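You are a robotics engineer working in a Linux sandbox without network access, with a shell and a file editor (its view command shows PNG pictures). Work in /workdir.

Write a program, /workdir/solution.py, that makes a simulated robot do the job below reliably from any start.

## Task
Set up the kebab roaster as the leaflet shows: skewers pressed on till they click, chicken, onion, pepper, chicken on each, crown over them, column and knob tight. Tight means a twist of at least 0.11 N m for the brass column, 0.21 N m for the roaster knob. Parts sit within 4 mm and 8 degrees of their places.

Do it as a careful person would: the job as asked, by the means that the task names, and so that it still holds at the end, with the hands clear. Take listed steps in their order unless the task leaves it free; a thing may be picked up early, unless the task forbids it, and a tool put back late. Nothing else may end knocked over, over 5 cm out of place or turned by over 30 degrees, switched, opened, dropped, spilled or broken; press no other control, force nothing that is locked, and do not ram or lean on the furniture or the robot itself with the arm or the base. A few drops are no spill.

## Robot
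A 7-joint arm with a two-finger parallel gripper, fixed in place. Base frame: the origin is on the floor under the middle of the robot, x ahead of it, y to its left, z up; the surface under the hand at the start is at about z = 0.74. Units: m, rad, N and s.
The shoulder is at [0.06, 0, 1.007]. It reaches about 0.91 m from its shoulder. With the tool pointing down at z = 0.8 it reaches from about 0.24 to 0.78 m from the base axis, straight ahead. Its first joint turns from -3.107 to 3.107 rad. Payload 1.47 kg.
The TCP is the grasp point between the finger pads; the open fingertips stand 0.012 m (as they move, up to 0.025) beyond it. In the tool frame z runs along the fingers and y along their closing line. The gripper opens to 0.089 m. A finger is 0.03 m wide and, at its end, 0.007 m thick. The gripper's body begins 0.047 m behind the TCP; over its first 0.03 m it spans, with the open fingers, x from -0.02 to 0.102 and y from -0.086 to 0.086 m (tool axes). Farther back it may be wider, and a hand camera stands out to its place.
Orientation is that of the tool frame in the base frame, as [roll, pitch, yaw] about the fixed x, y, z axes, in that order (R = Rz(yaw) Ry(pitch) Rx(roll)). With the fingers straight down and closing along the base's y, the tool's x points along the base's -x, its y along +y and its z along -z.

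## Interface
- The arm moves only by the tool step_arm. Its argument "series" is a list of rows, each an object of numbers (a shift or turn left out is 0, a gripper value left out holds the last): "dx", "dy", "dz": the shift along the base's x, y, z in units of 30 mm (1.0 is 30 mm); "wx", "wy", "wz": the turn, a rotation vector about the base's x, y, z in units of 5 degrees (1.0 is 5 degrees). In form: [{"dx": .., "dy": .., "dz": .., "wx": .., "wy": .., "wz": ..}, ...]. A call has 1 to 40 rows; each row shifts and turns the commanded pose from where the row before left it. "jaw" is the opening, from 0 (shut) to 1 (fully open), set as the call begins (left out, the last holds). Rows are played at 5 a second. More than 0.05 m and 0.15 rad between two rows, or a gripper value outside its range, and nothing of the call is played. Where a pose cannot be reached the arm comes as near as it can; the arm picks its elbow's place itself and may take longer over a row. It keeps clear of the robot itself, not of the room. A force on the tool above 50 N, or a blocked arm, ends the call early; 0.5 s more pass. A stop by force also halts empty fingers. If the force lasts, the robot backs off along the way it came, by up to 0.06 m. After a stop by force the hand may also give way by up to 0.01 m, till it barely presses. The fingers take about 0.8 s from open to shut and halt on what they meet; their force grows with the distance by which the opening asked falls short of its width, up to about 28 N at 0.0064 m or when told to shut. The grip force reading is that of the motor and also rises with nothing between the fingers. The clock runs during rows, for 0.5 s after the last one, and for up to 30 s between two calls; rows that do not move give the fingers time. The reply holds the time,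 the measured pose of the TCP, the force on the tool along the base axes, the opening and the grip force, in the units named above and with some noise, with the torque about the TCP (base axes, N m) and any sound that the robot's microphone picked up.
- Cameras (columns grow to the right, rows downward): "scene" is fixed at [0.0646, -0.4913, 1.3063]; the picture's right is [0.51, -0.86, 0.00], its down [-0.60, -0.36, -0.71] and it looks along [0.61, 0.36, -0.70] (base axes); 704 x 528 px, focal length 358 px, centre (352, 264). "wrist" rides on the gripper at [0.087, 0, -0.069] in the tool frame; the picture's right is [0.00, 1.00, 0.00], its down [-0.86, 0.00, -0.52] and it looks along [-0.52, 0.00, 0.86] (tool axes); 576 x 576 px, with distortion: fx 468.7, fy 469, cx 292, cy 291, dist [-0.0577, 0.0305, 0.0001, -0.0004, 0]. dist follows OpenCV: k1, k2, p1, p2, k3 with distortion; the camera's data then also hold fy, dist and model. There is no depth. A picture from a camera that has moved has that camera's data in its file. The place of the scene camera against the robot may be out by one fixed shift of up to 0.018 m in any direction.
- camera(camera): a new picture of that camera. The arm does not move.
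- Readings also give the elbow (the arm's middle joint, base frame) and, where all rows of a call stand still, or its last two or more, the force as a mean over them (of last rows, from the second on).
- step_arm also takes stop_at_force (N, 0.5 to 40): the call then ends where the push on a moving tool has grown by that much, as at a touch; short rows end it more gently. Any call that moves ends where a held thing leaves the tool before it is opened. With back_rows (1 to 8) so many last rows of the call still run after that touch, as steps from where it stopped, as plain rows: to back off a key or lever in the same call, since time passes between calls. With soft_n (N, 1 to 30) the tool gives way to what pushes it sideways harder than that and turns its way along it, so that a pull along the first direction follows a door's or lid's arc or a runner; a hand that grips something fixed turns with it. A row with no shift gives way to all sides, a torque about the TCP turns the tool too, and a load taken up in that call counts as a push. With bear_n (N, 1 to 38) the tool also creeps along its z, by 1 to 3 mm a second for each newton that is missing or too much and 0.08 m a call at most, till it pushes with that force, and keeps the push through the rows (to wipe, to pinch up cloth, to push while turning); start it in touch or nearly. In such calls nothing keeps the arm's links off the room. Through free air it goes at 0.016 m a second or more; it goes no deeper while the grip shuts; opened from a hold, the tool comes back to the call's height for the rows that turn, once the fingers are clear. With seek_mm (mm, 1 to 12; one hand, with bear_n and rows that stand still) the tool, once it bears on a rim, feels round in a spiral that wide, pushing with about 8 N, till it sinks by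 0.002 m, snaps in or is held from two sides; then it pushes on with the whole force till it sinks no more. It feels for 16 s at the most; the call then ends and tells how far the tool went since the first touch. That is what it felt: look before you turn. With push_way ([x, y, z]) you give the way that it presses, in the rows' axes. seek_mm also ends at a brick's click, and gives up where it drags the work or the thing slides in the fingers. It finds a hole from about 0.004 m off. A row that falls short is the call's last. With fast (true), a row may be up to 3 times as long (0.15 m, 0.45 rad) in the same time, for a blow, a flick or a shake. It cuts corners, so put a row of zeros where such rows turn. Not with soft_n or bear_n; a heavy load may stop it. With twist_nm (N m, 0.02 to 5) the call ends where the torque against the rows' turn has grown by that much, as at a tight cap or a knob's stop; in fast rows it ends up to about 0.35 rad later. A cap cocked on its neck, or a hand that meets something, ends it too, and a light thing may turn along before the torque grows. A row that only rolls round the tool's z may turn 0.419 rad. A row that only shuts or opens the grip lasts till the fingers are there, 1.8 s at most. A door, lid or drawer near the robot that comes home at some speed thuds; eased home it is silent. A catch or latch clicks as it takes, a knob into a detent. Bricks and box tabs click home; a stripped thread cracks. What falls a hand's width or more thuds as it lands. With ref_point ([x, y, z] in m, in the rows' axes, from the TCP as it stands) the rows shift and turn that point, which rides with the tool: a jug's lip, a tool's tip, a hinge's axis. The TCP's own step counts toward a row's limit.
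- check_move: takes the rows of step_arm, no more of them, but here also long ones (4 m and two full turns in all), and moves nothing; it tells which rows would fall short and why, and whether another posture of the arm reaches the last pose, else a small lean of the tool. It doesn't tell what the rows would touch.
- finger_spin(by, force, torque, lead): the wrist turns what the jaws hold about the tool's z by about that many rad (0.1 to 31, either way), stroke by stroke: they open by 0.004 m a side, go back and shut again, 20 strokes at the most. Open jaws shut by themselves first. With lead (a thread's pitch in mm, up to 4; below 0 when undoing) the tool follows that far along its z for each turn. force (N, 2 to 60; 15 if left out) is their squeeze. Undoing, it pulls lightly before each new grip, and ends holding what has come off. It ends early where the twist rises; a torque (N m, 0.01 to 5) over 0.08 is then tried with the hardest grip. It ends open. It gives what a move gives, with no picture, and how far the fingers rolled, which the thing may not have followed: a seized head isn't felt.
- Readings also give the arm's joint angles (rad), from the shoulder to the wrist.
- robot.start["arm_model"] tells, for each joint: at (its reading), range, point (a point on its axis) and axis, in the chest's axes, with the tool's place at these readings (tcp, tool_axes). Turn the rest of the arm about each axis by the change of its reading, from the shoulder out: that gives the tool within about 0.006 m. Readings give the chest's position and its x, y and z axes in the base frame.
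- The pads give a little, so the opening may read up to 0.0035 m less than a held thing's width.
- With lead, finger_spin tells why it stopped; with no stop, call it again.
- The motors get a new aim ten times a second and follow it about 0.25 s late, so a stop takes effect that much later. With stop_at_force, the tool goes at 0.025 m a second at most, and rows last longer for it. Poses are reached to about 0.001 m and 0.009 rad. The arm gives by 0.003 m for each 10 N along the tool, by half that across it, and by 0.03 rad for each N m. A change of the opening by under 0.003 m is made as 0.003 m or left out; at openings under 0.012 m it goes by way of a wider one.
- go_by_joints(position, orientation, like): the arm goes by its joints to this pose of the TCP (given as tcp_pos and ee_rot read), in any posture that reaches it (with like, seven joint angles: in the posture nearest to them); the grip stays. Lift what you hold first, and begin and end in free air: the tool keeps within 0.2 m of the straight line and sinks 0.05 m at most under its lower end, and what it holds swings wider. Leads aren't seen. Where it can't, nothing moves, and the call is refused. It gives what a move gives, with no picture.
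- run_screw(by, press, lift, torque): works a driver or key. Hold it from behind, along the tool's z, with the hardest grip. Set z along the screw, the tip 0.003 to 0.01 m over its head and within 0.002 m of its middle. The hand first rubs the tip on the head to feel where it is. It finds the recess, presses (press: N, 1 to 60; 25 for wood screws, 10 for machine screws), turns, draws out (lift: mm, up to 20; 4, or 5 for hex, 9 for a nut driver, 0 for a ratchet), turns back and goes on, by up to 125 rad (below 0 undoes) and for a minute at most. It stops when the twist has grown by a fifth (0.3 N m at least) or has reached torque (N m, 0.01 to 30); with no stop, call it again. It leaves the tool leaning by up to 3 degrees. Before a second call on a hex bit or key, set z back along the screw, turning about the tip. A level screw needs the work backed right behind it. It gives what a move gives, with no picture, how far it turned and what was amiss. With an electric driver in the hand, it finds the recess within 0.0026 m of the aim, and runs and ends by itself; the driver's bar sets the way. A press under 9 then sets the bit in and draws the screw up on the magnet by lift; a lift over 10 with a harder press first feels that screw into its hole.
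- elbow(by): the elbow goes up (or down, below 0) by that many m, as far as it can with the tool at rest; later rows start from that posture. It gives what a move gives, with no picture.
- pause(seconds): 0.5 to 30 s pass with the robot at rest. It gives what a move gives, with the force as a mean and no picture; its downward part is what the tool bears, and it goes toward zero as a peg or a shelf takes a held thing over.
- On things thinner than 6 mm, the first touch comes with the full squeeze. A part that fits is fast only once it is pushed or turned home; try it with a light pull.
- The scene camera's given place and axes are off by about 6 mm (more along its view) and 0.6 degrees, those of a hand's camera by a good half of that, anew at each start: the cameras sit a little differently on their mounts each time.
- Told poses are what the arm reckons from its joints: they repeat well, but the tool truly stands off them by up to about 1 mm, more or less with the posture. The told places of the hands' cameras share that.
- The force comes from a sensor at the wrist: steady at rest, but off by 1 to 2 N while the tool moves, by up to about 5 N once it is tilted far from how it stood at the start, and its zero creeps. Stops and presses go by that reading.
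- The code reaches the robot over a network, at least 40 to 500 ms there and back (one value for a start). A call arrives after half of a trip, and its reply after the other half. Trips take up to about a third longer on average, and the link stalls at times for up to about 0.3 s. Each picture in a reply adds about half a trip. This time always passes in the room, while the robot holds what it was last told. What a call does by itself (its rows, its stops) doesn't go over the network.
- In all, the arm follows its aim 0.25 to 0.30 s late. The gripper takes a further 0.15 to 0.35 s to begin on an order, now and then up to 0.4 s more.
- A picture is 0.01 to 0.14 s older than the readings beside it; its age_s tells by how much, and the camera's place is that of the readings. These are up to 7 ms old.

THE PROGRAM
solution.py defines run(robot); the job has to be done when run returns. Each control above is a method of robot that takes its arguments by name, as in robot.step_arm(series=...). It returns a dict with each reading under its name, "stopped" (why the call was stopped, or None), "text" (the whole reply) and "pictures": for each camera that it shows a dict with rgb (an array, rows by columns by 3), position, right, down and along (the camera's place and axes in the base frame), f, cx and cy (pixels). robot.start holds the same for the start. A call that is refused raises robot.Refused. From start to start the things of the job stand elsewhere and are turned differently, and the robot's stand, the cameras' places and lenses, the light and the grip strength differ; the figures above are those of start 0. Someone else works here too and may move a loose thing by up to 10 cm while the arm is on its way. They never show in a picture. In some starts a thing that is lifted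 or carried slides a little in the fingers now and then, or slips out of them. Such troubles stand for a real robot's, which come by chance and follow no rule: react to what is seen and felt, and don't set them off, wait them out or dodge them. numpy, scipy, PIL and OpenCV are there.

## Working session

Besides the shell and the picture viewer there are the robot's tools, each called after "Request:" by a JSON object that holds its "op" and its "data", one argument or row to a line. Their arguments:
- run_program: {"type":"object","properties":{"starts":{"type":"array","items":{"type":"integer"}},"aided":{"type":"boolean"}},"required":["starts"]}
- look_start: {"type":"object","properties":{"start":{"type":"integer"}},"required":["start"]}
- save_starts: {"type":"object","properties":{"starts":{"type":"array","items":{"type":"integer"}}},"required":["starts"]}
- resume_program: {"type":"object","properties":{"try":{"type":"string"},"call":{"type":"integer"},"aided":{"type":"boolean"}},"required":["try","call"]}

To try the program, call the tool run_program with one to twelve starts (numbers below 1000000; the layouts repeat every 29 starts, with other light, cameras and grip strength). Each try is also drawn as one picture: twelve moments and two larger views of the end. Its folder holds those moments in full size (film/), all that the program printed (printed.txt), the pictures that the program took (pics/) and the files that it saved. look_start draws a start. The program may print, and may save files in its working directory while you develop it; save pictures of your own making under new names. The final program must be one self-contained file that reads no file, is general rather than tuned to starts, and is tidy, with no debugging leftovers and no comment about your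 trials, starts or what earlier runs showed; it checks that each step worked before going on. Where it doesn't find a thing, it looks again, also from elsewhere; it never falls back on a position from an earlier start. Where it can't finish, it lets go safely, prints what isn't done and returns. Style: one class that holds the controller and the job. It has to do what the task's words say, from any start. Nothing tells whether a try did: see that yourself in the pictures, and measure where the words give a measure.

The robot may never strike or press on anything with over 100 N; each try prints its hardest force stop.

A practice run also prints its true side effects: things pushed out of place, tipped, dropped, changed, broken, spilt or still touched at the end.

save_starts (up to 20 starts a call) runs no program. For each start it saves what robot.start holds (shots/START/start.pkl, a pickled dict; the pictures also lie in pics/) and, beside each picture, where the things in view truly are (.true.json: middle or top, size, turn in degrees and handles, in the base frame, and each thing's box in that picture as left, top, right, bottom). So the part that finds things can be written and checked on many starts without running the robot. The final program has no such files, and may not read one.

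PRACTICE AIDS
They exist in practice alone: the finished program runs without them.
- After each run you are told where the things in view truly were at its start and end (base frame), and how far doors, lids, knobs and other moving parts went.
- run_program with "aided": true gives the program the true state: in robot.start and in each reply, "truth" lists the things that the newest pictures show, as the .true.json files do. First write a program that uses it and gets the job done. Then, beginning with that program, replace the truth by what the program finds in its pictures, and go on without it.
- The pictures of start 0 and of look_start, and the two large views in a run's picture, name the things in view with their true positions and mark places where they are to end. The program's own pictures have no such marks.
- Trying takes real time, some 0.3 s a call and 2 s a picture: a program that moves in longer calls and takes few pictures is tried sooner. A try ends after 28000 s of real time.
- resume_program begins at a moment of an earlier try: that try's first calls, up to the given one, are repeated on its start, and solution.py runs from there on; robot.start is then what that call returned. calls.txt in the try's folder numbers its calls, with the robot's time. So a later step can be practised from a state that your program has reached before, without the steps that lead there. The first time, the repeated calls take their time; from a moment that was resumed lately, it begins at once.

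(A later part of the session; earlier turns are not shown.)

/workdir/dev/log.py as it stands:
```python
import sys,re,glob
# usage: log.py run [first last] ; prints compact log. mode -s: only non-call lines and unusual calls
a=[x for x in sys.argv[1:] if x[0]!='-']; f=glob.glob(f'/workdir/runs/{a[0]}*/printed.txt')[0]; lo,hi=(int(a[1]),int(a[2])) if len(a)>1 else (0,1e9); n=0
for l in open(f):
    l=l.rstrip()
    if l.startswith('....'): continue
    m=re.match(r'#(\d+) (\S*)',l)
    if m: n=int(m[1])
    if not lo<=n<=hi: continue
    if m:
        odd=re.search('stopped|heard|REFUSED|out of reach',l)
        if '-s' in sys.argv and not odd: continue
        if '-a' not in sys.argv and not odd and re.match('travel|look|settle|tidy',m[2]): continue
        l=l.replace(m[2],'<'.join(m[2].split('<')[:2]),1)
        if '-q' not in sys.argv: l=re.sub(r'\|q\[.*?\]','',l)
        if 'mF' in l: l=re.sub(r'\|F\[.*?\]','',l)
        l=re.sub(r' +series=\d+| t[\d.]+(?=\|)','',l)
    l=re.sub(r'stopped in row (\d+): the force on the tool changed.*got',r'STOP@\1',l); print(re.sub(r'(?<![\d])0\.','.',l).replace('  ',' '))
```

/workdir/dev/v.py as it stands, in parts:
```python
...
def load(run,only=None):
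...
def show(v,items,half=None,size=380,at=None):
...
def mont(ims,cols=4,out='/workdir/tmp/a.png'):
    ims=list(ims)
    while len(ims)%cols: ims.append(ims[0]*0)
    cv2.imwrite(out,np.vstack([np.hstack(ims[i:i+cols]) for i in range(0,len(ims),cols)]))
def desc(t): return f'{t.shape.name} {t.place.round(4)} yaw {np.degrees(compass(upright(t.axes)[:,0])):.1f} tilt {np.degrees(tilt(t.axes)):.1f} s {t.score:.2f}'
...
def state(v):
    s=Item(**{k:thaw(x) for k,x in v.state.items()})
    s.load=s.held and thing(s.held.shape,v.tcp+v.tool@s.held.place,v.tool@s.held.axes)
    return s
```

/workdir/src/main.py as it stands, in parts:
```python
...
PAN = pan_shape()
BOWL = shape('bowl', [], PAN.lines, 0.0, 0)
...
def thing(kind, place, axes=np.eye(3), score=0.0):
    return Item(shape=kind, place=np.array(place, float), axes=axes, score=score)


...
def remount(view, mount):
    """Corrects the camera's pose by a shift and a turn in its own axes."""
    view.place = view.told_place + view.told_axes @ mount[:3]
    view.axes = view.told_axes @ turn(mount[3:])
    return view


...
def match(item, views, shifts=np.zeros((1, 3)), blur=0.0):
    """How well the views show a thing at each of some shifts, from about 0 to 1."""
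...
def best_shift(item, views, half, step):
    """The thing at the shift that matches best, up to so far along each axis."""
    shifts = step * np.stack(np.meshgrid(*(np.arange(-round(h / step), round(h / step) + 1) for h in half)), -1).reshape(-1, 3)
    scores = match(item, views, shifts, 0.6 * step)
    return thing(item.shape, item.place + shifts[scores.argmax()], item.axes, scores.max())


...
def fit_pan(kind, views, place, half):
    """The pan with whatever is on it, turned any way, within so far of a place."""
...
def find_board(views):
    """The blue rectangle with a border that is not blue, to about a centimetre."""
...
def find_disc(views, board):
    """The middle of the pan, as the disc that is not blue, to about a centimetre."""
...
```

Request:
{"op": "run_program", "data": {
  "starts": [106,108,87,91,92,93,95,104]
}}

```text
start 106: the program ran to its end; ended at 1070 s after 499 calls; force stops 0; side effects: kb pepper2 broken; picture: runs/011_start106/film.png
truly, at the start (base frame, m): roaster pan middle [0.473, -0.033, 0.766], turned -88.0 degrees; chicken chunk middle [0.302, 0.046, 0.765], turned 133.0 degrees; onion round middle [0.627, 0.096, 0.76], turned 57.0 degrees; green pepper chunk middle [0.583, 0.175, 0.759], turned -88.0 degrees; chicken chunk middle [0.308, 0.143, 0.765], turned -120.0 degrees; chicken chunk middle [0.277, 0.302, 0.765], turned 14.0 degrees; onion round middle [0.398, 0.373, 0.76], turned 154.0 degrees; green pepper chunk middle [0.58, 0.253, 0.759], turned -88.0 degrees; chicken chunk middle [0.42, 0.249, 0.765], turned -88.0 degrees; chicken chunk middle [0.32, 0.372, 0.765], turned 18.0 degrees; onion round middle [0.497, 0.247, 0.76], turned -156.0 degrees; green pepper chunk middle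 [0.578, 0.331, 0.759], turned -88.0 degrees; chicken chunk middle [0.315, 0.214, 0.765], turned -70.0 degrees; three-armed crown middle [0.39, -0.403, 0.759], turned -107.0 degrees; upright skewer middle [0.354, -0.241, 0.821], turned -88.0 degrees; upright skewer middle [0.429, -0.239, 0.821], turned -88.0 degrees
truly, at the end (base frame, m): roaster pan middle [0.472, -0.032, 0.766], turned -89.0 degrees; chicken chunk middle [0.438, 0.023, 0.788], turned -61.0 degrees; onion round middle [0.538, -0.03, 0.806], turned -18.0 degrees; green pepper chunk middle [0.536, -0.031, 0.818], turned 180.0 degrees; chicken chunk middle [0.538, -0.031, 0.834], turned 177.0 degrees; chicken chunk middle [0.441, -0.088, 0.834], turned -121.0 degrees; onion round middle [0.441, -0.088, 0.806], turned 55.0 degrees; green pepper chunk middle [0.438, 0.023, 0.818], turned 30.0 degrees; chicken chunk middle [0.537, -0.03, 0.788], turned -172.0 degrees; chicken chunk middle [0.438, 0.023, 0.834], turned -149.0 degrees; onion round middle [0.438, 0.023, 0.806], turned 5.0 degrees; green pepper chunk middle [0.441, -0.088, 0.818], turned -30.0 degrees; chicken chunk middle [0.441, -0.088, 0.788], turned -122.0 degrees; three-armed crown middle [0.488, -0.032, 0.881], turned -89.0 degrees; upright skewer middle [0.438, 0.024, 0.827], turned 133.0 degrees; upright skewer middle [0.537, -0.03, 0.827], turned 1.0 degrees
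                                                                                                   ..........                                                                                                                                                                                                                                                                                                  ..........                                                                                                                                                                                                                                                                                                  ..........                                                                                                                                                                                                                                                                                                  ..........                                                                                                                                                                                                                                                                                                  ..........                                                                                                                                                                                                                                                                                                  ..........                                                                                                                                                                                                                                                                                                  ..........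                                                                                                                                                                                                                                                                                                  ..........

start 108: the program ran to its end; ended at 1029 s after 420 calls; force stops 0; side effects: kb chicken3 broken; picture: runs/011_start108/film.png
truly, at the start (base frame, m): roaster pan middle [0.287, 0.406, 0.766], turned 49.0 degrees; chicken chunk middle [0.149, 0.695, 0.765], turned 7.0 degrees; onion round middle [0.53, 0.472, 0.76], turned 35.0 degrees; green pepper chunk middle [0.295, 0.657, 0.759], turned -45.0 degrees; chicken chunk middle [0.218, 0.622, 0.765], turned 125.0 degrees; chicken chunk middle [-0.04, 0.563, 0.765], turned 63.0 degrees; onion round middle [0.077, 0.448, 0.76], turned -66.0 degrees; green pepper chunk middle [0.24, 0.712, 0.759], turned -45.0 degrees; chicken chunk middle [0.156, 0.528, 0.765], turned -61.0 degrees; chicken chunk middle [0.015, 0.596, 0.765], turned -45.0 degrees; onion round middle [0.096, 0.743, 0.76], turned 45.0 degrees; green pepper chunk middle [0.184, 0.767, 0.759], turned -45.0 degrees; chicken chunk middle [0.072, 0.653, 0.765], turned -45.0 degrees; three-armed crown middle [0.567, 0.103, 0.759], turned -94.0 degrees; upright skewer middle [0.418, 0.198, 0.821], turned -45.0 degrees; upright skewer middle [0.47, 0.251, 0.821], turned -45.0 degrees
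truly, at the end (base frame, m): roaster pan middle [0.287, 0.406, 0.766], turned 49.0 degrees; chicken chunk middle [0.348, 0.426, 0.788], turned -70.0 degrees; onion round middle [0.237, 0.449, 0.806], turned 71.0 degrees; green pepper chunk middle [0.238, 0.448, 0.818], turned -41.0 degrees; chicken chunk middle [0.238, 0.448, 0.788], turned 138.0 degrees; chicken chunk middle [0.349, 0.427, 0.834], turned -69.0 degrees; onion round middle [0.349, 0.427, 0.806], turned 156.0 degrees; green pepper chunk middle [0.275, 0.342, 0.818], turned -150.0 degrees; chicken chunk middle [0.274, 0.342, 0.788], turned -168.0 degrees; chicken chunk middle [0.275, 0.342, 0.834], turned -160.0 degrees; onion round middle [0.273, 0.342, 0.806], turned -58.0 degrees; green pepper chunk middle [0.348, 0.427, 0.818], turned -70.0 degrees; chicken chunk middle [0.238, 0.449, 0.834], turned -40.0 degrees; three-armed crown middle [0.302, 0.412, 0.881], turned -71.0 degrees; upright skewer middle [0.274, 0.342, 0.827], turned -85.0 degrees; upright skewer middle [0.238, 0.449, 0.827], turned 125.0 degrees
                                                                                                   ..........                                                                                                                                                                                                                                                                                                  ..........                                                                                                                                                                                                                                                                                                  ..........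                                                                                                                                                                                                                                                                                                  ..........                                                                                                                                                                                                                                                                                                  ..........                                                                                                                                                                                                                                                                                                  ..........                                                                                                                                                                                                                                                                                                  ..........                                                                                                                                                                                                                                                                                                  ..........

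start 87: the program ran to its end; ended at 1244 s after 554 calls; force stops 0; side effects: none; picture: runs/011_start87/film.png
truly, at the start (base frame, m): roaster pan middle [0.47, -0.08, 0.766], turned -89.0 degrees; chicken chunk middle [0.407, 0.196, 0.765], turned 10.0 degrees; onion round middle [0.646, 0.134, 0.756], turned -99.0 degrees; green pepper chunk middle [0.58, 0.127, 0.759], turned -89.0 degrees; chicken chunk middle [0.629, -0.05, 0.765], turned -20.0 degrees; chicken chunk middle [0.306, 0.143, 0.765], turned 177.0 degrees; onion round middle [0.522, 0.143, 0.76], turned 108.0 degrees; green pepper chunk middle [0.578, 0.205, 0.759], turned -89.0 degrees; chicken chunk middle [0.457, 0.13, 0.765], turned -115.0 degrees; chicken chunk middle [0.314, 0.053, 0.765], turned 76.0 degrees; onion round middle [0.487, 0.265, 0.76], turned 7.0 degrees; green pepper chunk middle [0.577, 0.283, 0.759], turned -89.0 degrees; chicken chunk middle [0.408, 0.356, 0.759], turned 19.0 degrees; three-armed crown middle [0.366, -0.433, 0.759], turned -169.0 degrees; upright skewer middle [0.349, -0.288, 0.821], turned -89.0 degrees; upright skewer middle [0.424, -0.287, 0.821], turned -89.0 degrees
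truly, at the end (base frame, m): roaster pan middle [0.47, -0.08, 0.766], turned -89.0 degrees; chicken chunk middle [0.437, -0.025, 0.788], turned -147.0 degrees; onion round middle [0.438, -0.137, 0.806], turned -19.0 degrees; green pepper chunk middle [0.436, -0.023, 0.818], turned -145.0 degrees; chicken chunk middle [0.437, -0.024, 0.834], turned 121.0 degrees; chicken chunk middle [0.534, -0.079, 0.834], turned 90.0 degrees; onion round middle [0.534, -0.079, 0.806], turned -22.0 degrees; green pepper chunk middle [0.534, -0.08, 0.818], turned -90.0 degrees; chicken chunk middle [0.438, -0.136, 0.788], turned 150.0 degrees; chicken chunk middle [0.534, -0.079, 0.788], turned 7.0 degrees; onion round middle [0.436, -0.025, 0.806], turned 154.0 degrees; green pepper chunk middle [0.438, -0.137, 0.818], turned 156.0 degrees; chicken chunk middle [0.439, -0.137, 0.834], turned -28.0 degrees; three-armed crown middle [0.487, -0.08, 0.881], turned -90.0 degrees; upright skewer middle [0.438, -0.137, 0.827], turned -108.0 degrees; upright skewer middle [0.535, -0.079, 0.827], turned 9.0 degrees
                                                                                                   ..........                                                                                                                                                                                                                                                                                                  ..........                                                                                                                                                                                                                                                                                                  ..........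                                                                                                                                                                                                                                                                                                  ..........                                                                                                                                                                                                                                                                                                  ..........                                                                                                                                                                                                                                                                                                  ..........                                                                                                                                                                                                                                                                                                  ..........                                                                                                                                                                                                                                                                                                  ..........

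start 91: the program ran to its end; ended at 1191 s after 453 calls; force stops 0; side effects: none; picture: runs/011_start91/film.png
truly, at the start (base frame, m): roaster pan middle [0.263, 0.376, 0.766], turned -124.0 degrees; chicken chunk middle [0.084, 0.47, 0.765], turned -32.0 degrees; onion round middle [0.078, 0.672, 0.76], turned 31.0 degrees; green pepper chunk middle [0.256, 0.625, 0.759], turned -44.0 degrees; chicken chunk middle [0.377, 0.582, 0.765], turned 24.0 degrees; chicken chunk middle [-0.044, 0.632, 0.759], turned 28.0 degrees; onion round middle [0.246, 0.73, 0.755], turned -26.0 degrees; green pepper chunk middle [0.2, 0.68, 0.759], turned -44.0 degrees; chicken chunk middle [0.099, 0.581, 0.765], turned 180.0 degrees; chicken chunk middle [-0.111, 0.559, 0.759], turned -124.0 degrees; onion round middle [-0.015, 0.563, 0.76], turned 55.0 degrees; green pepper chunk middle [0.145, 0.735, 0.759], turned -44.0 degrees; chicken chunk middle [0.144, 0.645, 0.765], turned -128.0 degrees; three-armed crown middle [0.534, 0.078, 0.759], turned -67.0 degrees; upright skewer middle [0.38, 0.167, 0.821], turned -44.0 degrees; upright skewer middle [0.433, 0.22, 0.821], turned -44.0 degrees
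truly, at the end (base frame, m): roaster pan middle [0.262, 0.376, 0.766], turned -125.0 degrees; chicken chunk middle [0.204, 0.349, 0.788], turned 100.0 degrees; onion round middle [0.316, 0.34, 0.806], turned -33.0 degrees; green pepper chunk middle [0.315, 0.34, 0.818], turned -40.0 degrees; chicken chunk middle [0.315, 0.34, 0.834], turned -30.0 degrees; chicken chunk middle [0.268, 0.441, 0.834], turned -40.0 degrees; onion round middle [0.204, 0.348, 0.806], turned -18.0 degrees; green pepper chunk middle [0.268, 0.441, 0.818], turned -91.0 degrees; chicken chunk middle [0.315, 0.339, 0.788], turned 55.0 degrees; chicken chunk middle [0.203, 0.349, 0.834], turned -172.0 degrees; onion round middle [0.267, 0.441, 0.806], turned -12.0 degrees; green pepper chunk middle [0.203, 0.349, 0.818], turned 100.0 degrees; chicken chunk middle [0.267, 0.441, 0.788], turned -92.0 degrees; three-armed crown middle [0.263, 0.393, 0.881], turned -5.0 degrees; upright skewer middle [0.315, 0.339, 0.827], turned -45.0 degrees; upright skewer middle [0.267, 0.441, 0.827], turned -46.0 degrees
                                                                                                   ..........                                                                                                                                                                                                                                                                                                  ..........                                                                                                                                                                                                                                                                                                  ..........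                                                                                                                                                                                                                                                                                                  ..........                                                                                                                                                                                                                                                                                                  ..........                                                                                                                                                                                                                                                                                                  ..........                                                                                                                                                                                                                                                                                                  ..........                                                                                                                                                                                                                                                                                                  ..........

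start 92: the program ran to its end; ended at 1524 s after 670 calls; force stops 0; side effects: none; picture: runs/011_start92/film.png
truly, at the start (base frame, m): roaster pan middle [0.462, -0.036, 0.766], turned -89.0 degrees; chicken chunk middle [0.269, 0.379, 0.761], turned 82.0 degrees; onion round middle [0.304, -0.088, 0.76], turned -30.0 degrees; green pepper chunk middle [0.574, 0.17, 0.759], turned -89.0 degrees; chicken chunk middle [0.307, -0.022, 0.765], turned -176.0 degrees; chicken chunk middle [0.509, 0.248, 0.765], turned -89.0 degrees; onion round middle [0.64, 0.085, 0.756], turned -84.0 degrees; green pepper chunk middle [0.573, 0.248, 0.759], turned -89.0 degrees; chicken chunk middle [0.641, 0.355, 0.759], turned 108.0 degrees; chicken chunk middle [0.27, 0.125, 0.765], turned -35.0 degrees; onion round middle [0.471, 0.382, 0.756], turned -110.0 degrees; green pepper chunk middle [0.572, 0.326, 0.759], turned -89.0 degrees; chicken chunk middle [0.423, 0.23, 0.765], turned -16.0 degrees; three-armed crown middle [0.429, -0.452, 0.759], turned 164.0 degrees; upright skewer middle [0.339, -0.243, 0.821], turned -89.0 degrees; upright skewer middle [0.414, -0.242, 0.821], turned -89.0 degrees
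truly, at the end (base frame, m): roaster pan middle [0.459, -0.036, 0.766], turned -90.0 degrees; chicken chunk middle [0.427, 0.019, 0.834], turned 90.0 degrees; onion round middle [0.524, -0.036, 0.806], turned -61.0 degrees; green pepper chunk middle [0.524, -0.037, 0.818], turned -180.0 degrees; chicken chunk middle [0.427, 0.02, 0.788], turned -148.0 degrees; chicken chunk middle [0.427, -0.093, 0.834], turned 148.0 degrees; onion round middle [0.427, 0.019, 0.806], turned -170.0 degrees; green pepper chunk middle [0.427, 0.019, 0.818], turned 29.0 degrees; chicken chunk middle [0.427, -0.093, 0.788], turned 152.0 degrees; chicken chunk middle [0.525, -0.037, 0.834], turned -150.0 degrees; onion round middle [0.427, -0.093, 0.806], turned 44.0 degrees; green pepper chunk middle [0.426, -0.092, 0.818], turned 152.0 degrees; chicken chunk middle [0.524, -0.036, 0.788], turned 97.0 degrees; three-armed crown middle [0.476, -0.036, 0.881], turned -90.0 degrees; upright skewer middle [0.427, 0.02, 0.827], turned 131.0 degrees; upright skewer middle [0.524, -0.036, 0.827], turned 10.0 degrees
                                                                                                   ..........                                                                                                                                                                                                                                                                                                  ..........                                                                                                                                                                                                                                                                                                  ..........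                                                                                                                                                                                                                                                                                                  ..........                                                                                                                                                                                                                                                                                                  ..........                                                                                                                                                                                                                                                                                                  ..........                                                                                                                                                                                                                                                                                                  ..........                                                                                                                                                                                                                                                                                                  ..........

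start 93: the program ran to its end; ended at 1186 s after 445 calls; force stops 0; side effects: none; picture: runs/011_start93/film.png
truly, at the start (base frame, m): roaster pan middle [0.491, 0.378, 0.766], turned -45.0 degrees; chicken chunk middle [0.271, 0.351, 0.765], turned -29.0 degrees; onion round middle [0.515, 0.583, 0.76], turned -105.0 degrees; green pepper chunk middle [0.428, 0.605, 0.759], turned -45.0 degrees; chicken chunk middle [0.328, 0.505, 0.765], turned -49.0 degrees; chicken chunk middle [0.391, 0.548, 0.765], turned -108.0 degrees; onion round middle [0.091, 0.515, 0.76], turned -80.0 degrees; green pepper chunk middle [0.373, 0.66, 0.759], turned -45.0 degrees; chicken chunk middle [0.148, 0.588, 0.765], turned -39.0 degrees; chicken chunk middle [0.223, 0.449, 0.765], turned -177.0 degrees; onion round middle [0.168, 0.653, 0.755], turned -138.0 degrees; green pepper chunk middle [0.317, 0.715, 0.759], turned -45.0 degrees; chicken chunk middle [0.249, 0.668, 0.765], turned 35.0 degrees; three-armed crown middle [0.739, 0.044, 0.759], turned 10.0 degrees; upright skewer middle [0.548, 0.145, 0.821], turned -45.0 degrees; upright skewer middle [0.601, 0.198, 0.821], turned -45.0 degrees
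truly, at the end (base frame, m): roaster pan middle [0.491, 0.378, 0.766], turned -46.0 degrees; chicken chunk middle [0.271, 0.351, 0.765], turned -29.0 degrees; onion round middle [0.537, 0.423, 0.806], turned -140.0 degrees; green pepper chunk middle [0.429, 0.395, 0.818], turned 160.0 degrees; chicken chunk middle [0.538, 0.422, 0.788], turned -148.0 degrees; chicken chunk middle [0.342, 0.607, 0.765], turned -106.0 degrees; onion round middle [0.43, 0.395, 0.806], turned 62.0 degrees; green pepper chunk middle [0.539, 0.422, 0.818], turned -50.0 degrees; chicken chunk middle [0.148, 0.588, 0.765], turned -39.0 degrees; chicken chunk middle [0.508, 0.314, 0.788], turned 99.0 degrees; onion round middle [0.508, 0.315, 0.806], turned -21.0 degrees; green pepper chunk middle [0.415, 0.351, 0.764], turned -84.0 degrees; chicken chunk middle [0.429, 0.395, 0.788], turned 159.0 degrees; three-armed crown middle [0.739, 0.044, 0.759], turned 10.0 degrees; upright skewer middle [0.429, 0.396, 0.827], turned 152.0 degrees; upright skewer middle [0.538, 0.423, 0.827], turned 29.0 degrees
                                                                                                   ..........                                                                                                                                                                                                                                                                                                  ..........                                                                                                                                                                                                                                                                                                  ..........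                                                                                                                                                                                                                                                                                                  ..........                                                                                                                                                                                                                                                                                                  ..........                                                                                                                                                                                                                                                                                                  ..........                                                                                                                                                                                                                                                                                                  ..........                                                                                                                                                                                                                                                                                                  ..........

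start 95: the program ran to its end; ended at 1235 s after 557 calls; force stops 0; side effects: none; picture: runs/011_start95/film.png
truly, at the start (base frame, m): roaster pan middle [0.404, 0.46, 0.766], turned 39.0 degrees; chicken chunk middle [0.089, 0.46, 0.765], turned -49.0 degrees; onion round middle [0.201, 0.656, 0.76], turned -169.0 degrees; green pepper chunk middle [0.286, 0.675, 0.759], turned -45.0 degrees; chicken chunk middle [0.173, 0.562, 0.765], turned -45.0 degrees; chicken chunk middle [-0.017, 0.648, 0.765], turned -146.0 degrees; onion round middle [0.142, 0.401, 0.76], turned -68.0 degrees; green pepper chunk middle [0.231, 0.73, 0.759], turned -45.0 degrees; chicken chunk middle [0.12, 0.627, 0.765], turned 170.0 degrees; chicken chunk middle [-0.032, 0.566, 0.765], turned 95.0 degrees; onion round middle [0.035, 0.505, 0.76], turned -51.0 degrees; green pepper chunk middle [0.176, 0.786, 0.759], turned -45.0 degrees; chicken chunk middle [0.025, 0.603, 0.765], turned 152.0 degrees; three-armed crown middle [0.66, 0.142, 0.754], turned -157.0 degrees; upright skewer middle [0.407, 0.216, 0.821], turned -45.0 degrees; upright skewer middle [0.46, 0.269, 0.821], turned -45.0 degrees
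truly, at the end (base frame, m): roaster pan middle [0.404, 0.461, 0.766], turned 39.0 degrees; chicken chunk middle [0.469, 0.47, 0.788], turned -171.0 degrees; onion round middle [0.362, 0.511, 0.806], turned 177.0 degrees; green pepper chunk middle [0.363, 0.511, 0.818], turned -51.0 degrees; chicken chunk middle [0.381, 0.4, 0.788], turned -179.0 degrees; chicken chunk middle [0.468, 0.47, 0.834], turned 101.0 degrees; onion round middle [0.468, 0.47, 0.806], turned 152.0 degrees; green pepper chunk middle [0.381, 0.4, 0.818], turned -89.0 degrees; chicken chunk middle [0.363, 0.511, 0.788], turned 139.0 degrees; chicken chunk middle [0.38, 0.4, 0.834], turned 10.0 degrees; onion round middle [0.38, 0.4, 0.806], turned -149.0 degrees; green pepper chunk middle [0.468, 0.471, 0.818], turned -80.0 degrees; chicken chunk middle [0.364, 0.512, 0.834], turned 131.0 degrees; three-armed crown middle [0.395, 0.473, 0.881], turned 39.0 degrees; upright skewer middle [0.468, 0.471, 0.827], turned -155.0 degrees; upright skewer middle [0.363, 0.511, 0.827], turned 111.0 degrees
                                                                                                   ..........                                                                                                                                                                                                                                                                                                  ..........                                                                                                                                                                                                                                                                                                  ..........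                                                                                                                                                                                                                                                                                                  ..........                                                                                                                                                                                                                                                                                                  ..........                                                                                                                                                                                                                                                                                                  ..........                                                                                                                                                                                                                                                                                                  ..........                                                                                                                                                                                                                                                                                                  ..........

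start 104: the program ran to its end; ended at 1417 s after 501 calls; force stops 0; side effects: none; picture: runs/011_start104/film.png
truly, at the start (base frame, m): roaster pan middle [0.527, 0.411, 0.766], turned -37.0 degrees; chicken chunk middle [0.252, 0.598, 0.765], turned 126.0 degrees; onion round middle [0.341, 0.571, 0.76], turned -91.0 degrees; green pepper chunk middle [0.428, 0.605, 0.759], turned -45.0 degrees; chicken chunk middle [0.378, 0.231, 0.765], turned 160.0 degrees; chicken chunk middle [0.337, 0.291, 0.765], turned -103.0 degrees; onion round middle [0.211, 0.395, 0.76], turned -18.0 degrees; green pepper chunk middle [0.373, 0.66, 0.759], turned -45.0 degrees; chicken chunk middle [0.238, 0.683, 0.765], turned 34.0 degrees; chicken chunk middle [0.115, 0.516, 0.765], turned 28.0 degrees; onion round middle [0.146, 0.624, 0.757], turned -132.0 degrees; green pepper chunk middle [0.317, 0.715, 0.759], turned -45.0 degrees; chicken chunk middle [0.272, 0.332, 0.765], turned 160.0 degrees; three-armed crown middle [0.761, 0.168, 0.759], turned 23.0 degrees; upright skewer middle [0.548, 0.145, 0.821], turned -45.0 degrees; upright skewer middle [0.601, 0.198, 0.821], turned -45.0 degrees
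truly, at the end (base frame, m): roaster pan middle [0.526, 0.411, 0.766], turned -37.0 degrees; chicken chunk middle [0.566, 0.463, 0.788], turned 52.0 degrees; onion round middle [0.566, 0.463, 0.806], turned -170.0 degrees; green pepper chunk middle [0.566, 0.463, 0.818], turned -131.0 degrees; chicken chunk middle [0.552, 0.35, 0.788], turned 104.0 degrees; chicken chunk middle [0.337, 0.291, 0.765], turned -103.0 degrees; onion round middle [0.461, 0.418, 0.806], turned 152.0 degrees; green pepper chunk middle [0.462, 0.419, 0.818], turned -85.0 degrees; chicken chunk middle [0.462, 0.418, 0.788], turned 168.0 degrees; chicken chunk middle [0.115, 0.516, 0.765], turned 28.0 degrees; onion round middle [0.551, 0.35, 0.806], turned 25.0 degrees; green pepper chunk middle [0.573, 0.398, 0.764], turned -41.0 degrees; chicken chunk middle [0.272, 0.332, 0.765], turned 160.0 degrees; three-armed crown middle [0.761, 0.168, 0.759], turned 23.0 degrees; upright skewer middle [0.566, 0.462, 0.827], turned 114.0 degrees; upright skewer middle [0.552, 0.351, 0.827], turned -130.0 degrees
                                                                                                   ..........                                                                                                                                                                                                                                                                                                  ..........                                                                                                                                                                                                                                                                                                  ..........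                                                                                                                                                                                                                                                                                                  ..........                                                                                                                                                                                                                                                                                                  ..........                                                                                                                                                                                                                                                                                                  ..........                                                                                                                                                                                                                                                                                                  ..........                                                                                                                                                                                                                                                                                                  ..........
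```

```bash
cd /workdir; for s in 106 108 87 91 92 93 95 104; do echo "== $s"; python3 dev/log.py 011_start$s | awk '/^#/{n=$1} /Setback|SLID|ANEW|heard: [^s]|^real|Not done|REFUSED|out of reach/{print n, $0}' | cut -c1-190; done
```

```text
== 106
#142   held [ .6 -. 26.5] [-.  .1] .00 | still [ .9 -.6 26.5] [.3 .1] .57 | slid [-.8 -.9 26.8] [4.3 .8] .65 SLID
#303   held [ .9 -.5 28.1] [ .2 -. ] .49 | still [ 1. -.4 28.2] [ .3 -. ] .50 | slid [-13.8 -.2 39.8] [14.9 .4] .59 SLID
#313 Setback with the pepper: it is not seen in its place.
#345   held [ .2 -. 26.5] [-.1 .2] .00 | still [ .2 -.4 27.4] [-.2 .2] .58 | slid [-6.7 -.1 33.4] [ 3.6 -.7] .67 SLID
#353 Setback with the pepper: it is not seen in its place.
#402   held [ 1.6 . 26.2] [ . -.1] .00 | still [ 1.8 -.6 26.1] [ .3 -.1] .52 | slid [-1.9 -.9 27.6] [5.3 .6] .61 SLID
#497 real 1676 cpu 144
== 108
#418 real 1490 cpu 106
== 87
#248   held [-3.8 -. 30.1] [26.3 . ] .00 | still [-3.8 -.5 30.3] [26.2 -.1] .30 | slid [-9.6 -. 34.9] [35. -2.5] .53 SLID
#284 #284 travel<line_up|[.5708,.033,.9656]|F[.5,.2,.6]|T[-.03,.06,-.01]|gap.0|gf22.8|heard: thud|stopped in row 10: the held thing left the tool; the commanded pose is now the measured one
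#284 Setback with the pepper: it is not between the fingers.
#440   held [31.7 . 26.3] [-.1 -.2] .00 | still [30.4 .2 27.9] [ .2 -.3] .27 | slid [27.4 -.5 34.7] [-1.5 -.8] .38 SLID
#442 #442 travel<line_up|[.3982,-.3213,.9646]|F[-.1,.0,-.3]|T[.0,-.01,-.01]|gap.0|gf22.4|heard: thud|stopped in row 8: the held thing left the tool; the commanded pose is now the measured on
#442 Setback with the crown: it is not between the fingers.
#464   held [32.5 . 26.6] [ . -.] .00 | still [31.7 -.1 27.7] [.4 .2] .27 | slid [25.3 -.6 36.5] [4.4 .3] .38 SLID
#470 Setback with the crown: its rings did not go over the skewers.
#552 real 1885 cpu 161
== 91
#242   held [-6.5 -. 31.2] [37.7 .1] .00 | still [-6.  .2 31.7] [37.8 .3] .47 | slid [-10.5  .8 36.2] [39.9 -2.4] .58 SLID
#353   held [ .1 -. 29.3] [10.3 . ] .00 | still [ .1 .2 29.6] [10.5 . ] .48 | slid [-2.8 -.5 29.6] [17.  1.7] .56 SLID
#374 #374 travel<line_up|[.0112,.5206,.9629]|F[.2,.4,-.5]|T[-.1,.03,-.01]|gap.0173|gf1.6|heard: thud|stopped in row 13: the held thing left the tool; the commanded pose is now the measured o
#374 Setback with the chicken: it is not between the fingers.
#420   held [31.6 .4 28.5] [.7 .2] .38 | still [32.3 1.1 28.1] [1.1 .3] .18 | slid [31.1 .2 31.9] [5.2 .5] .42 SLID
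#451 real 1649 cpu 129
== 92
#140   held [ .2 -.1 26.4] [.6 . ] .61 | still [ .4 .1 26.6] [.8 .1] .41 | slid [-5.6 2. 23.1] [-35.2  5.2] .59 SLID
#174 Setback with the chicken: it would not go on.
#203   held [ .6 .2 26.5] [ .2 -.2] .62 | still [ .5 .4 26.7] [ .3 -.2] .42 | slid [-4.7 1.6 23.2] [-35.3  5.5] .56 SLID
#203   held [-4.7 1.6 23.2] [-35.3  5.5] .56 | still [-4.5 1.4 23.5] [-35.2  6.3] .47 | slid [-3.2 -.2 29.1] [2.4 .8] .59 SLID
#203   held [-3.2 -.2 29.1] [2.4 .8] .59 | still [-3. -.2 29.1] [2.4 .8] .42 | slid [-4.  1. 22.8] [-35.2  5.6] .56 SLID
#203 Setback with the chicken: it could not be lined up.
#241   held [ .1 -.1 26.4] [.1 .2] .63 | still [ .3 .4 26.7] [.3 .2] .38 | slid [-2.7 -.4 21.8] [-35.3 -1.6] .55 SLID
#286   held [ .3 . 26.6] [-.1 -.2] .00 | still [ .3 .5 26.6] [ .1 -.2] .46 | slid [-5.4 2.3 22.7] [-35.  4.4] .58 SLID
#357   held [-3.6 -. 30.1] [28.8 .3] .00 | still [-3.2 .2 30.4] [28.8 .4] .44 | slid [-8.6 .8 34.4] [34.8 -1.1] .63 SLID
#473   held [-.1 .3 26.3] [ .1 -.1] .58 | still [ .4 .3 26.8] [ .4 -.1] .37 | slid [-4.2 3. 23. ] [-35.3 -3.7] .53 SLID
#473 Setback with the chicken: there is no room for the hand.
#506   held [-. -.1 25.6] [ .4 -.2] .62 | still [ .1 .5 25.8] [ .7 -.2] .36 | slid [-2.9 3.6 20.5] [-34.9 -4.5] .55 SLID
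#506 Setback with the chicken: there is no room for the hand.
#536   held [ . -. 26.3] [.1 .2] .65 | still [-.2 .4 26.1] [.2 .2] .40 | slid [-4.3 2.1 21.9] [-35.  5.3] .58 SLID
#536 Setback with the chicken: there is no room for the hand.
#568   held [ .9 .1 26. ] [ .2 -.1] .64 | still [ .8 .5 25.7] [ .4 -.1] .34 | slid [-4.  1.2 22. ] [-35.  3.8] .55 SLID
#568   held [-4.  1.2 22. ] [-35.  3.8] .55 | still [-3.7 .7 22.4] [-35.  4.5] .47 | slid [ 2.4 . 23.5] [ 1.6 -.2] .57 SLID
#668 real 2230 cpu 223
== 93
#162 Setback with the chicken: it has been moved.
#205   held [ .2 -.7 25.8] [.4 .1] .57 | still [ .8 -.4 27. ] [.3 .1] .41 | slid [-3.3 -.6 30. ] [7. .2] .53 SLID
#267 Setback with the onion: it is not between the fingers.
#269 #269 rise<free_hand|[.1564,.6028,1.0475]|F[.5,.3,-.2]|T[-.07,.08,-.02]|gap.0|gf22.7|out of reach,approached as far as the arm can: row 2 (row 2: the arm is stretched; short by .008 m an
#293   held [ 2.2 . 27.5] [ 5.6 -. ] .00 | still [ 2.1 .1 27.6] [ 5.7 -. ] .54 | slid [-1.4 .1 30.7] [8.1 .4] .62 SLID
#354   held [-3. -.3 29.1] [11.8 -.1] .50 | still [-3.1 .1 29.2] [11.7 -.1] .50 | slid [-11.3 -.3 38.5] [33. -.1] .61 SLID
#364 Setback with the pepper: it is not seen in its place.
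#371 Setback with the pepper: there is no room for the hand.
#388 Setback with the pepper: there is no room for the hand.
#399 Setback with the pepper: there is no room for the hand.
#410 Setback with the pepper: there is no room for the hand.
#421 Setback with the pepper: there is no room for the hand.
#432 Setback with the pepper: there is no room for the hand.
#432 Not done: pepper, chicken, chicken, chicken, crown, knob.
#443 real 1644 cpu 243
== 95
#108 Setback with the skewer: it is not between the fingers.
#310   held [ 9. . 30.] [-25.9 -. ] .00 | still [ 9. -.6 30. ] [-25.9 -.4] .46 | slid [16. -.8 35.9] [-57.3  7.4] .63 SLID
#402   held [30.6 -.6 20.9] [-.2 2.9] .41 | still [32.1 -.6 20.2] [.5 2.9] .16 | slid [30.6 -.3 23.9] [3.6 .8] .43 SLID
#410 Setback with the knob: it has been moved.
#435   held [-6.2 -1.6 29.7] [21. 7.] .00 | still [-5.9 -2.3 29.8] [21.  6.6] .26 | slid [-17.1 -4.1 36. ] [12.5 5.3] .39 SLID
#435   held [-17.1 -4.1 36. ] [12.5 5.3] .39 | still [-17.2 -3.8 36.3] [12.6 5.3] .24 | slid [-7.1 -5.9 21.9] [41.4 13.5] .33 SLID
#435 Setback with the knob: it does not sit well between the fingers.
#472   held [ .5 -2.3 31.6] [ .1 10.2] .00 | still [ .7 -3.1 32. ] [ .2 10.1] .17 | slid [-13.2 -3.3 37.4] [-3.4 4.2] .32 SLID
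#472   held [-13.2 -3.3 37.4] [-3.4 4.2] .32 | still [-13.2 -3.5 37. ] [-3.4 4.2] .16 | slid [-1.3 -.8 33.1] [4.1 1.2] .28 SLID
#492 #492 set_gap<let_go jaw=.513|[.4063,.4598,.9277]|mF[-.39,.07,-.34]|T[-.01,-.03,.0]|gap.0455|gf.1|heard: thud
#493 Setback with the knob: it did not stay on.
#500 Setback with the knob: it is not where it was seen.
#517 Setback with the knob: it is not where it was seen.
#530 Setback with the knob: it is not where it was seen.
#541 Setback with the knob: there is no room for the hand.
#541 Not done: knob.
#555 real 1742 cpu 183
== 104
#64   held [-2.1 -.1 90. ] [.7 .1] .00 | still [-2.  .1 90.4] [.6 .3] .38 | slid [-4.6 .2 98.2] [-6.9 .1] .58 SLID
#64   held [-4.6 .2 98.2] [-6.9 .1] .58 | still [-3.9 .6 98.3] [-7.  .1] .50 | slid [-3.9 .5 97.6] [-3.1 .1] .60 SLID
#101   held [ .7 -.1 90.7] [-.8 .1] .00 | still [ .8 -.4 91.7] [-.9 .4] .38 | slid [-2.4 -.4 98.3] [-8.9 .2] .54 SLID
#140   held [-.3 -1.6 90.1] [.3 1.3] .00 | still [ .1 -.2 90.9] [. .4] .44 | slid [-3. -.3 99.1] [-6.1 .4] .57 SLID
#195   held [ 1.1 .1 23.7] [-1.1 -.6] .00 | still [ 2.  .4 24.7] [-1. -.6] .54 | slid [-7.3 1.1 30.4] [ 5.1 -2. ] .63 SLID
#215   held [-1.3 .3 23.7] [ .9 -1.8] .00 | still [-1.1 1. 24. ] [ 1. -1.8] .35 | slid [-7.6 .7 37.6] [ 8.3 -1.5] .60 SLID
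#236   held [ .1 -.2 23.3] [-.9 1. ] .00 | still [-.5 -1.1 22.6] [-1.  .9] .47 | slid [-7.5 -.3 33.6] [3.7 .7] .59 SLID
#257   held [-1.9 .5 19.1] [-.6 -4.5] .00 | still [-1.4 .6 19.7] [-.7 -4.5] .46 | slid [-9.  .7 31. ] [11. -1.5] .59 SLID
#308   held [-.9 -. 24. ] [14.1 .2] .00 | still [-1.  .1 24. ] [14.1 .2] .34 | slid [-3.1 .5 33.1] [12.2 -.3] .59 SLID
#327   held [-1.7 -.4 17.7] [1.1 4. ] .00 | still [-1.7 -.4 17.9] [1.1 4. ] .30 | slid [-7. -. 32.7] [8.5 1.3] .56 SLID
#346   held [-.2 .5 18.2] [-6.3 -5. ] .00 | still [-.7 1.2 17.5] [-6.5 -4.8] .33 | slid [-3.3 .2 32.6] [-3.9 -1. ] .58 SLID
#346   held [-3.3 .2 32.6] [-3.9 -1. ] .58 | still [-2.7 .7 33.2] [-4. -1.] .34 | slid [ 3.7 -.3 45.9] [-49.9  2.6] .55 SLID
#346   held [ 3.7 -.3 45.9] [-49.9  2.6] .55 | still [ 3.3 -.1 45.6] [-50.  2.4] .43 | slid [-1.9 .6 33.4] [-8.8 -.1] .65 SLID
#346   PAN ANEW pan [.5217 .411 .754 ] yaw -37 tilt .0 s .45
#346   held [-1.9 .6 33.4] [-8.8 -.1] .65 | still [-1.6 .7 33.2] [-8.7 -.1] .35 | slid [ 3.4 .2 46. ] [-49.9  3.3] .62 SLID
#346 Setback with the pepper: it could not be lined up.
#404 Setback with the pepper: it is not between the fingers.
#421   held [-2.  . 21.8] [13.3 -.1] .00 | still [-.7 -.6 23. ] [13.4 .2] .55 | slid [-15.6 -.1 34.4] [26.8 .9] .63 SLID
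#428 #428 set_gap<let_go jaw=.545|[.55,.3461,.9241]|mF[-1.11,-.04,.68]|T[-.05,-.14,-.09]|gap.0488|gf.1|heard: thud
#429 Setback with the pepper: it is not seen in its place.
#436 Setback with the pepper: there is no room for the hand.
#453 Setback with the pepper: there is no room for the hand.
#464 Setback with the pepper: there is no room for the hand.
#477 Setback with the pepper: there is no room for the hand.
#488 Setback with the pepper: there is no room for the hand.
#488 Not done: pepper, chicken, chicken, chicken, crown, knob.
#499 real 1938 cpu 266
```

```bash
cd /workdir && python3 dev/log.py 011_start104 0 112 | grep -v stock | cut -c1-190 | head -48; grep -h mount runs/011*/printed.txt | grep -v '^#' | cut -c1-120
```

```text
STEP column [.   .   .0056] real 0
  mount [-.0017 -.   .001  .0076 .0019 .0048] pan [.5243 .408 .754 ] yaw -37 tilt .0 s .37
  pan [.061 .1044] [.001] .54
  examine moved 5 column [.7068 .3049 .754 ] yaw 11 tilt .0 s .41 | column [.7062 .3059 .7589] yaw 43 tilt .6 s .61
  choose .23 [ .706 .305 .867 3.887 -.05  .034]
  again [ .6074 -.8979] .45
#29 rise<lower stop_at_force=8|[.7064,.305,.8672]|F[.0,-.4,-.2]|T[.06,.01,-.01]|gap.0337|gf.1
#34 set_gap<grasp jaw=.0|[.7063,.304,.8667]|mF[-.13,-.45,-.32]|T[.03,-.08,.0]|gap.018|gf27.6
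#35 rise<lift stop_at_force=7|[.7064,.3045,.8962]|F[-.1,.1,-3.2]|T[-.01,-.01,-.01]|gap.018|gf28.6
  held [ -4.5 -.5 107.7] [2.8 .4] .00 | still [ -7.2  .8 110. ] [ 3.4 -.4] .56 | slid [ -8.  .8 111.3] [ 3. -.4] .59
  choose .0 [ .524 .409 .872 4.189 -.059 .032]
  held [ -7.2  .8 110. ] [ 3.4 -.4] .56 | still [ -7.5  .4 110.3] [ 3.2 -.4] .54 | slid [ -8.4  .4 112.2] [ 2.2 -.4] .58
  pan [ .6907 -.7703] [-.001] .54
#40 rise<lower stop_at_force=5|[.5258,.4092,.8757]|F[-.3,-.3,-2.5]|T[.04,-.08,-.02]|gap.018|gf28.2|STOP@9
#41 rise<lower stop_at_force=8|[.5258,.4092,.8757]|F[-1.7,-.8,2.5]|T[-.02,-.03,-.01]|gap.018|gf27.6
#42 set_gap<let_go jaw=.361|[.5258,.4092,.8757]|mF[-.44,-.2,-.56]|T[.04,-.05,-.01]|gap.0325|gf.1
#43 rise<let_go|[.5253,.4084,.9021]|F[-.2,-.2,-1.0]|T[.03,-.03,-.01]|gap.0325|gf.0
  pan [-.6171 -.785 ] [.001] .59
  CONFIRM column [. .2 3.9] .57
  choose .0 [.524 .407 .872 4.192 .  .034]
  again [-.4749 -.399 ] .56
#48 rise<lower stop_at_force=8|[.5242,.4062,.8711]|F[-.1,-.1,-.1]|T[.02,-.01,-.02]|gap.0337|gf.0
#49 set_gap<grasp jaw=.0|[.5241,.4062,.8713]|mF[-.35,-.06,-.15]|T[.02,-.04,-.02]|gap.018|gf28.0
#50 screw_tight<_sk finger_spin by=31 lead=1 torque=.17|[.5264,.4095,.8685]|mF[-.38,-.4,.2]|T[.07,-.06,.0]|gap.0284|gf.0|fingers rolled: 19.199|strokes: 7
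#51 screw_tight<_sk finger_spin by=31 lead=1 torque=.17|[.5261,.4092,.8678]|mF[-.49,-.34,-.17]|T[.08,-.06,-.02]|gap.0284|gf.0|fingers rolled: 5.236|strokes: 4|stopped: the twist at the wrist
#52 set_gap<let_go jaw=.478|[.5262,.4092,.8678]|mF[-.47,-.36,-.17]|T[.05,-.07,-.01]|gap.0423|gf.1
#53 rise<let_go|[.5259,.4089,.8975]|F[-.6,-.3,-.1]|T[.06,-.08,-.01]|gap.0423|gf.1
  pan [-.4157 .1457] [-.0044] .58
  CONFIRM column [ .1 .1 -.3] .57
STEP skewer [.   .065 .0056] real 365
  examine moved 5 skewer [.5485 .1428 .754 ] yaw -17 tilt .0 s .35 | skewer [.5479 .1442 .7631] yaw -3 tilt .8 s .52
  choose .04 [.548 .143 .853 2.399 .  .023]
  again [-.3095 1.437 ] .43
#62 rise<lower stop_at_force=8|[.5485,.1433,.8534]|F[-.4,-.5,.3]|T[.09,-.06,-.02]|gap.0228|gf.1
#63 set_gap<grasp jaw=.0|[.5483,.1433,.8531]|mF[-.3,-.47,.38]|T[.11,-.07,-.01]|gap.0068|gf28.1
#64 rise<lift stop_at_force=7|[.5487,.1429,.8831]|F[-.5,-.1,-.9]|T[.03,-.06,-.02]|gap.0068|gf27.8
  held [-2.1 -.1 90. ] [.7 .1] .00 | still [-2.  .1 90.4] [.6 .3] .38 | slid [-4.6 .2 98.2] [-6.9 .1] .58 SLID
  choose .55 [.555 .473 .859 5.236 .12 .021]
  held [-4.6 .2 98.2] [-6.9 .1] .58 | still [-3.9 .6 98.3] [-7.  .1] .50 | slid [-3.9 .5 97.6] [-3.1 .1] .60 SLID
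  pan [4.5729 .2006] [.0009] .58
#70 rise<lower stop_at_force=5|[.5632,.466,.8596]|F[-1.2,-.2,1.8]|T[.05,-.07,-.01]|gap.0068|gf27.3
#71 rise<lower stop_at_force=8|[.5631,.4659,.8595]|F[-.7,.0,2.3]|T[.05,-.09,-.01]|gap.0068|gf28.0
#72 set_gap<let_go jaw=.234|[.5629,.4659,.8586]|mF[-.8,-.21,1.05]|T[.03,-.07,-.01]|gap.0207|gf.1
#73 rise<let_go|[.5623,.4663,.8886]|F[-.2,-.1,.0]|T[.01,.0,.0]|gap.0207|gf.1
  pan [-3.646 -.7544] [-.001] .58
  CONFIRM skewer [ .1 -.2 2.1] .57
  choose .0 [.564 .458 .852 4.339 .  .023]
  again [-.2432 .2384] .57
   mount [-0.0017 -0.      0.001   0.0076  0.0019  0.0048] pan [0.5243 0.408  0.754 ] yaw -37 tilt 0.0 s 0.37
   mount [-0.0012 -0.0011  0.0029 -0.0004  0.0015 -0.0015] pan [ 0.4723 -0.0331  0.754 ] yaw -88 tilt 0.0 s 0.55
    while steps and self.mount_part(*steps[0]):
  File "solution.py", line 1220, in mount_part
   mount [-0.0014  0.0015 -0.0046  0.003  -0.0004  0.0055] pan [0.2878 0.4062 0.754 ] yaw 49 tilt 0.0 s 0.61
    while steps and self.mount_part(*steps[0]):
  File "solution.py", line 1220, in mount_part
   mount [ 0.003   0.      0.0042 -0.0079 -0.0022  0.0013] pan [ 0.4702 -0.081   0.754 ] yaw -89 tilt 0.0 s 0.60
    while steps and self.mount_part(*steps[0]):
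  File "solution.py", line 1220, in mount_part
   mount [-0.0018 -0.0001  0.0035  0.0003  0.0024  0.0009] pan [0.2625 0.3764 0.754 ] yaw -124 tilt 0.0 s 0.63
    while steps and self.mount_part(*steps[0]):
  File "solution.py", line 1220, in mount_part
   mount [-0.0004 -0.0008 -0.0019  0.0063  0.004  -0.0015] pan [ 0.4617 -0.0372  0.754 ] yaw -89 tilt 0.0 s 0.56
    while steps and self.mount_part(*steps[0]):
  File "solution.py", line 1220, in mount_part
   mount [-0.0023  0.0014  0.0042 -0.0014  0.0027 -0.004 ] pan [0.4916 0.3781 0.754 ] yaw -45 tilt 0.0 s 0.60
   mount [-0.0014  0.0048 -0.0023 -0.0116  0.0033  0.006 ] pan [0.4053 0.46   0.754 ] yaw 39 tilt 0.0 s 0.61
```

```bash
cd /workdir && cat > dev/t.py <<'E'
from v import *
V=load('011_start104',range(0,24))[:9]; s=state(V[-1]); print([v.n for v in V])
W=[remount(v,V[-1].mount) for v in V[:8]]
print([round(match(s.pan,[v])[0],2) for v in W])
mont([show(v,[s.pan],0.16,size=380) for v in W],4)
for v in W: remount(v,np.zeros(6))
place=find_disc(W[:3],find_board(W[:3])); print(place)
mount, bowl = np.zeros(6), thing(BOWL, place); views=W
for step in (0.005, 0.0025, 0.0012):
    bowl = best_shift(bowl, views, (6 * step, 6 * step, 0), step)
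    shifts = step * np.mgrid[-4:5, -4:5, -4:5].reshape(3, -1).T
    mount[:3] += shifts[sum(match(bowl, [view], -shifts @ view.axes.T, 0.6 * step) for view in views).argmax()]
    for view in views: remount(view, mount)
    print(desc(bowl),mount)
print(desc(fit_pan(PAN, views, bowl.place, 0.025)))
E
cd dev && time python3 t.py
```

```text
[4, 6, 8, 12, 14, 16, 18, 20]Traceback (most recent call last):
  File "/workdir/dev/t.py", line 4, in <module>
    print([round(match(s.pan,[v])[0],2) for v in W])
                 ~~~~~^^^^^^^^^^^
  File "/workdir/src/main.py", line 349, in match
    centre = middle(item)
  File "/workdir/src/main.py", line 170, in middle
    return placed(item, UP * item.shape.height / 2)
                             ^^^^^^^^^^
AttributeError: 'NoneType' object has no attribute 'shape'

real	0m0.650s
user	0m0.661s
sys	0m0.127s
```

View /workdir/tmp/a.png

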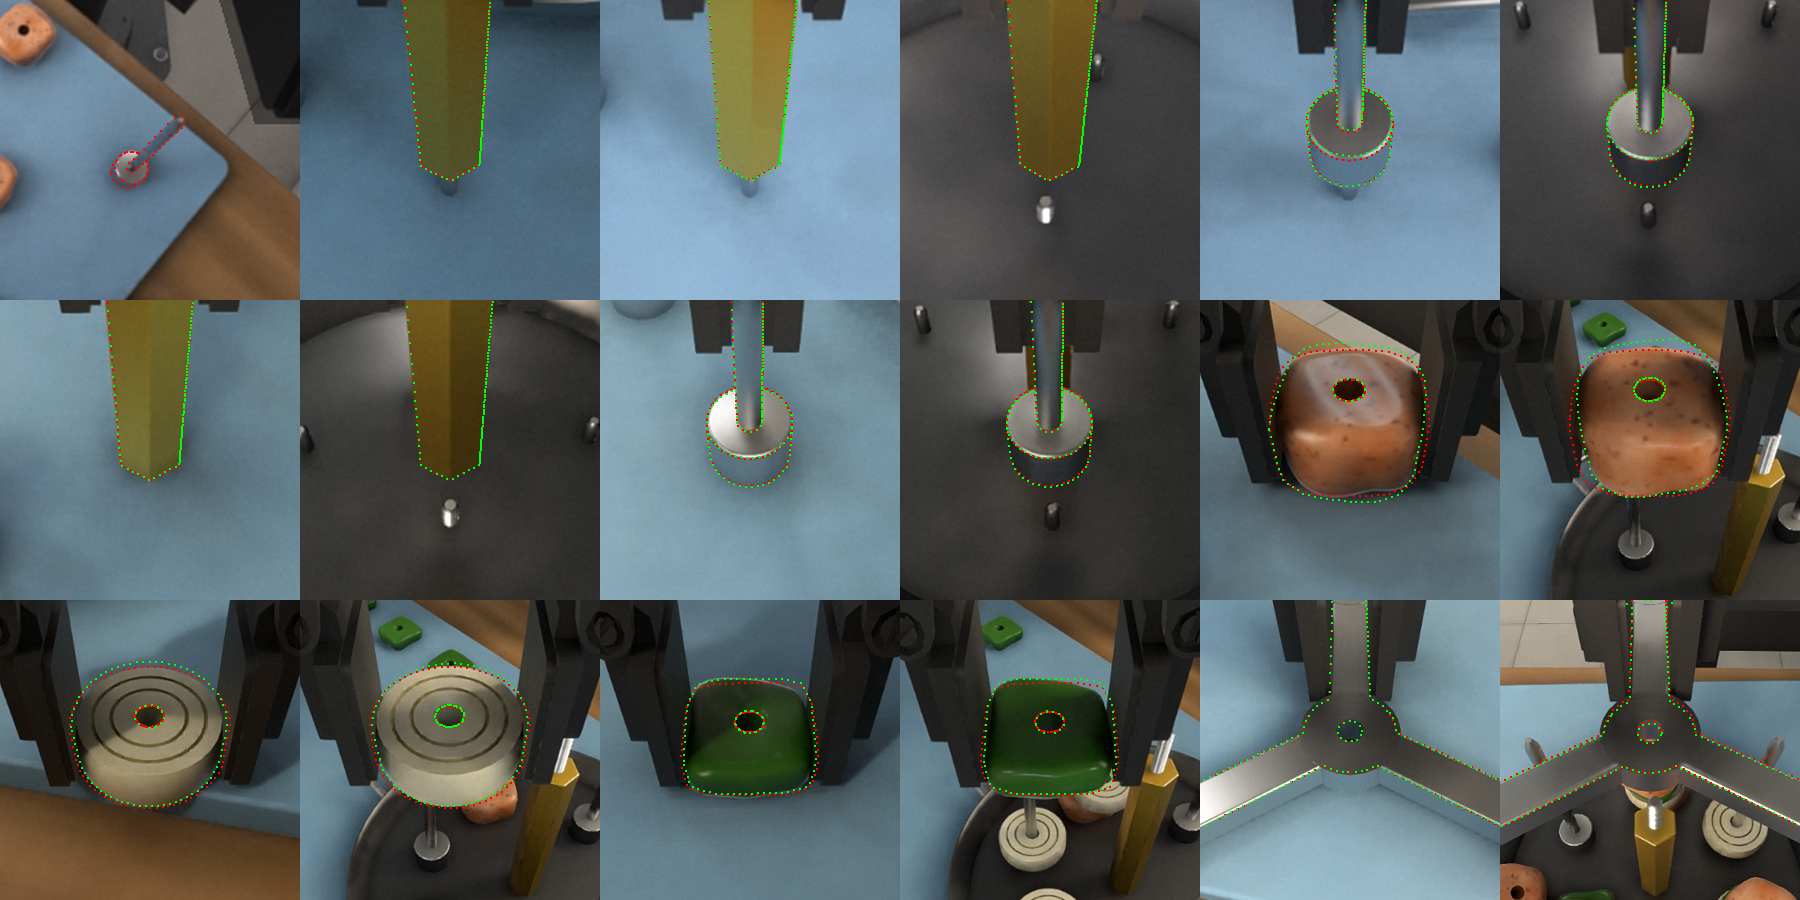

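```bash
cd /workdir/dev && sed -i 's/range(0,24))/range(0,27))/; s/size=380/size=300/' t.py && time python3 t.py
```

```text
[4, 6, 8, 12, 14, 16, 18, 20, 24]
[np.float64(0.44), np.float64(0.52), np.float64(0.37), np.float64(0.17), np.float64(0.18), np.float64(0.58), np.float64(0.17), np.float64(0.15)]
[0.5204 0.4016 0.754 ]
bowl [0.5204 0.4066 0.754 ] yaw 0.0 tilt 0.0 s 0.62 [0. 0. 0. 0. 0. 0.]
bowl [0.5229 0.4066 0.754 ] yaw 0.0 tilt 0.0 s 0.44 [0. 0. 0. 0. 0. 0.]
bowl [0.5229 0.4054 0.754 ] yaw 0.0 tilt 0.0 s 0.39 [0.     0.     0.0012 0.     0.     0.    ]
pan [0.523  0.4054 0.754 ] yaw -36.8 tilt 0.0 s 0.31
real	0m8.293s
user	0m8.907s
sys	0m0.307s
```

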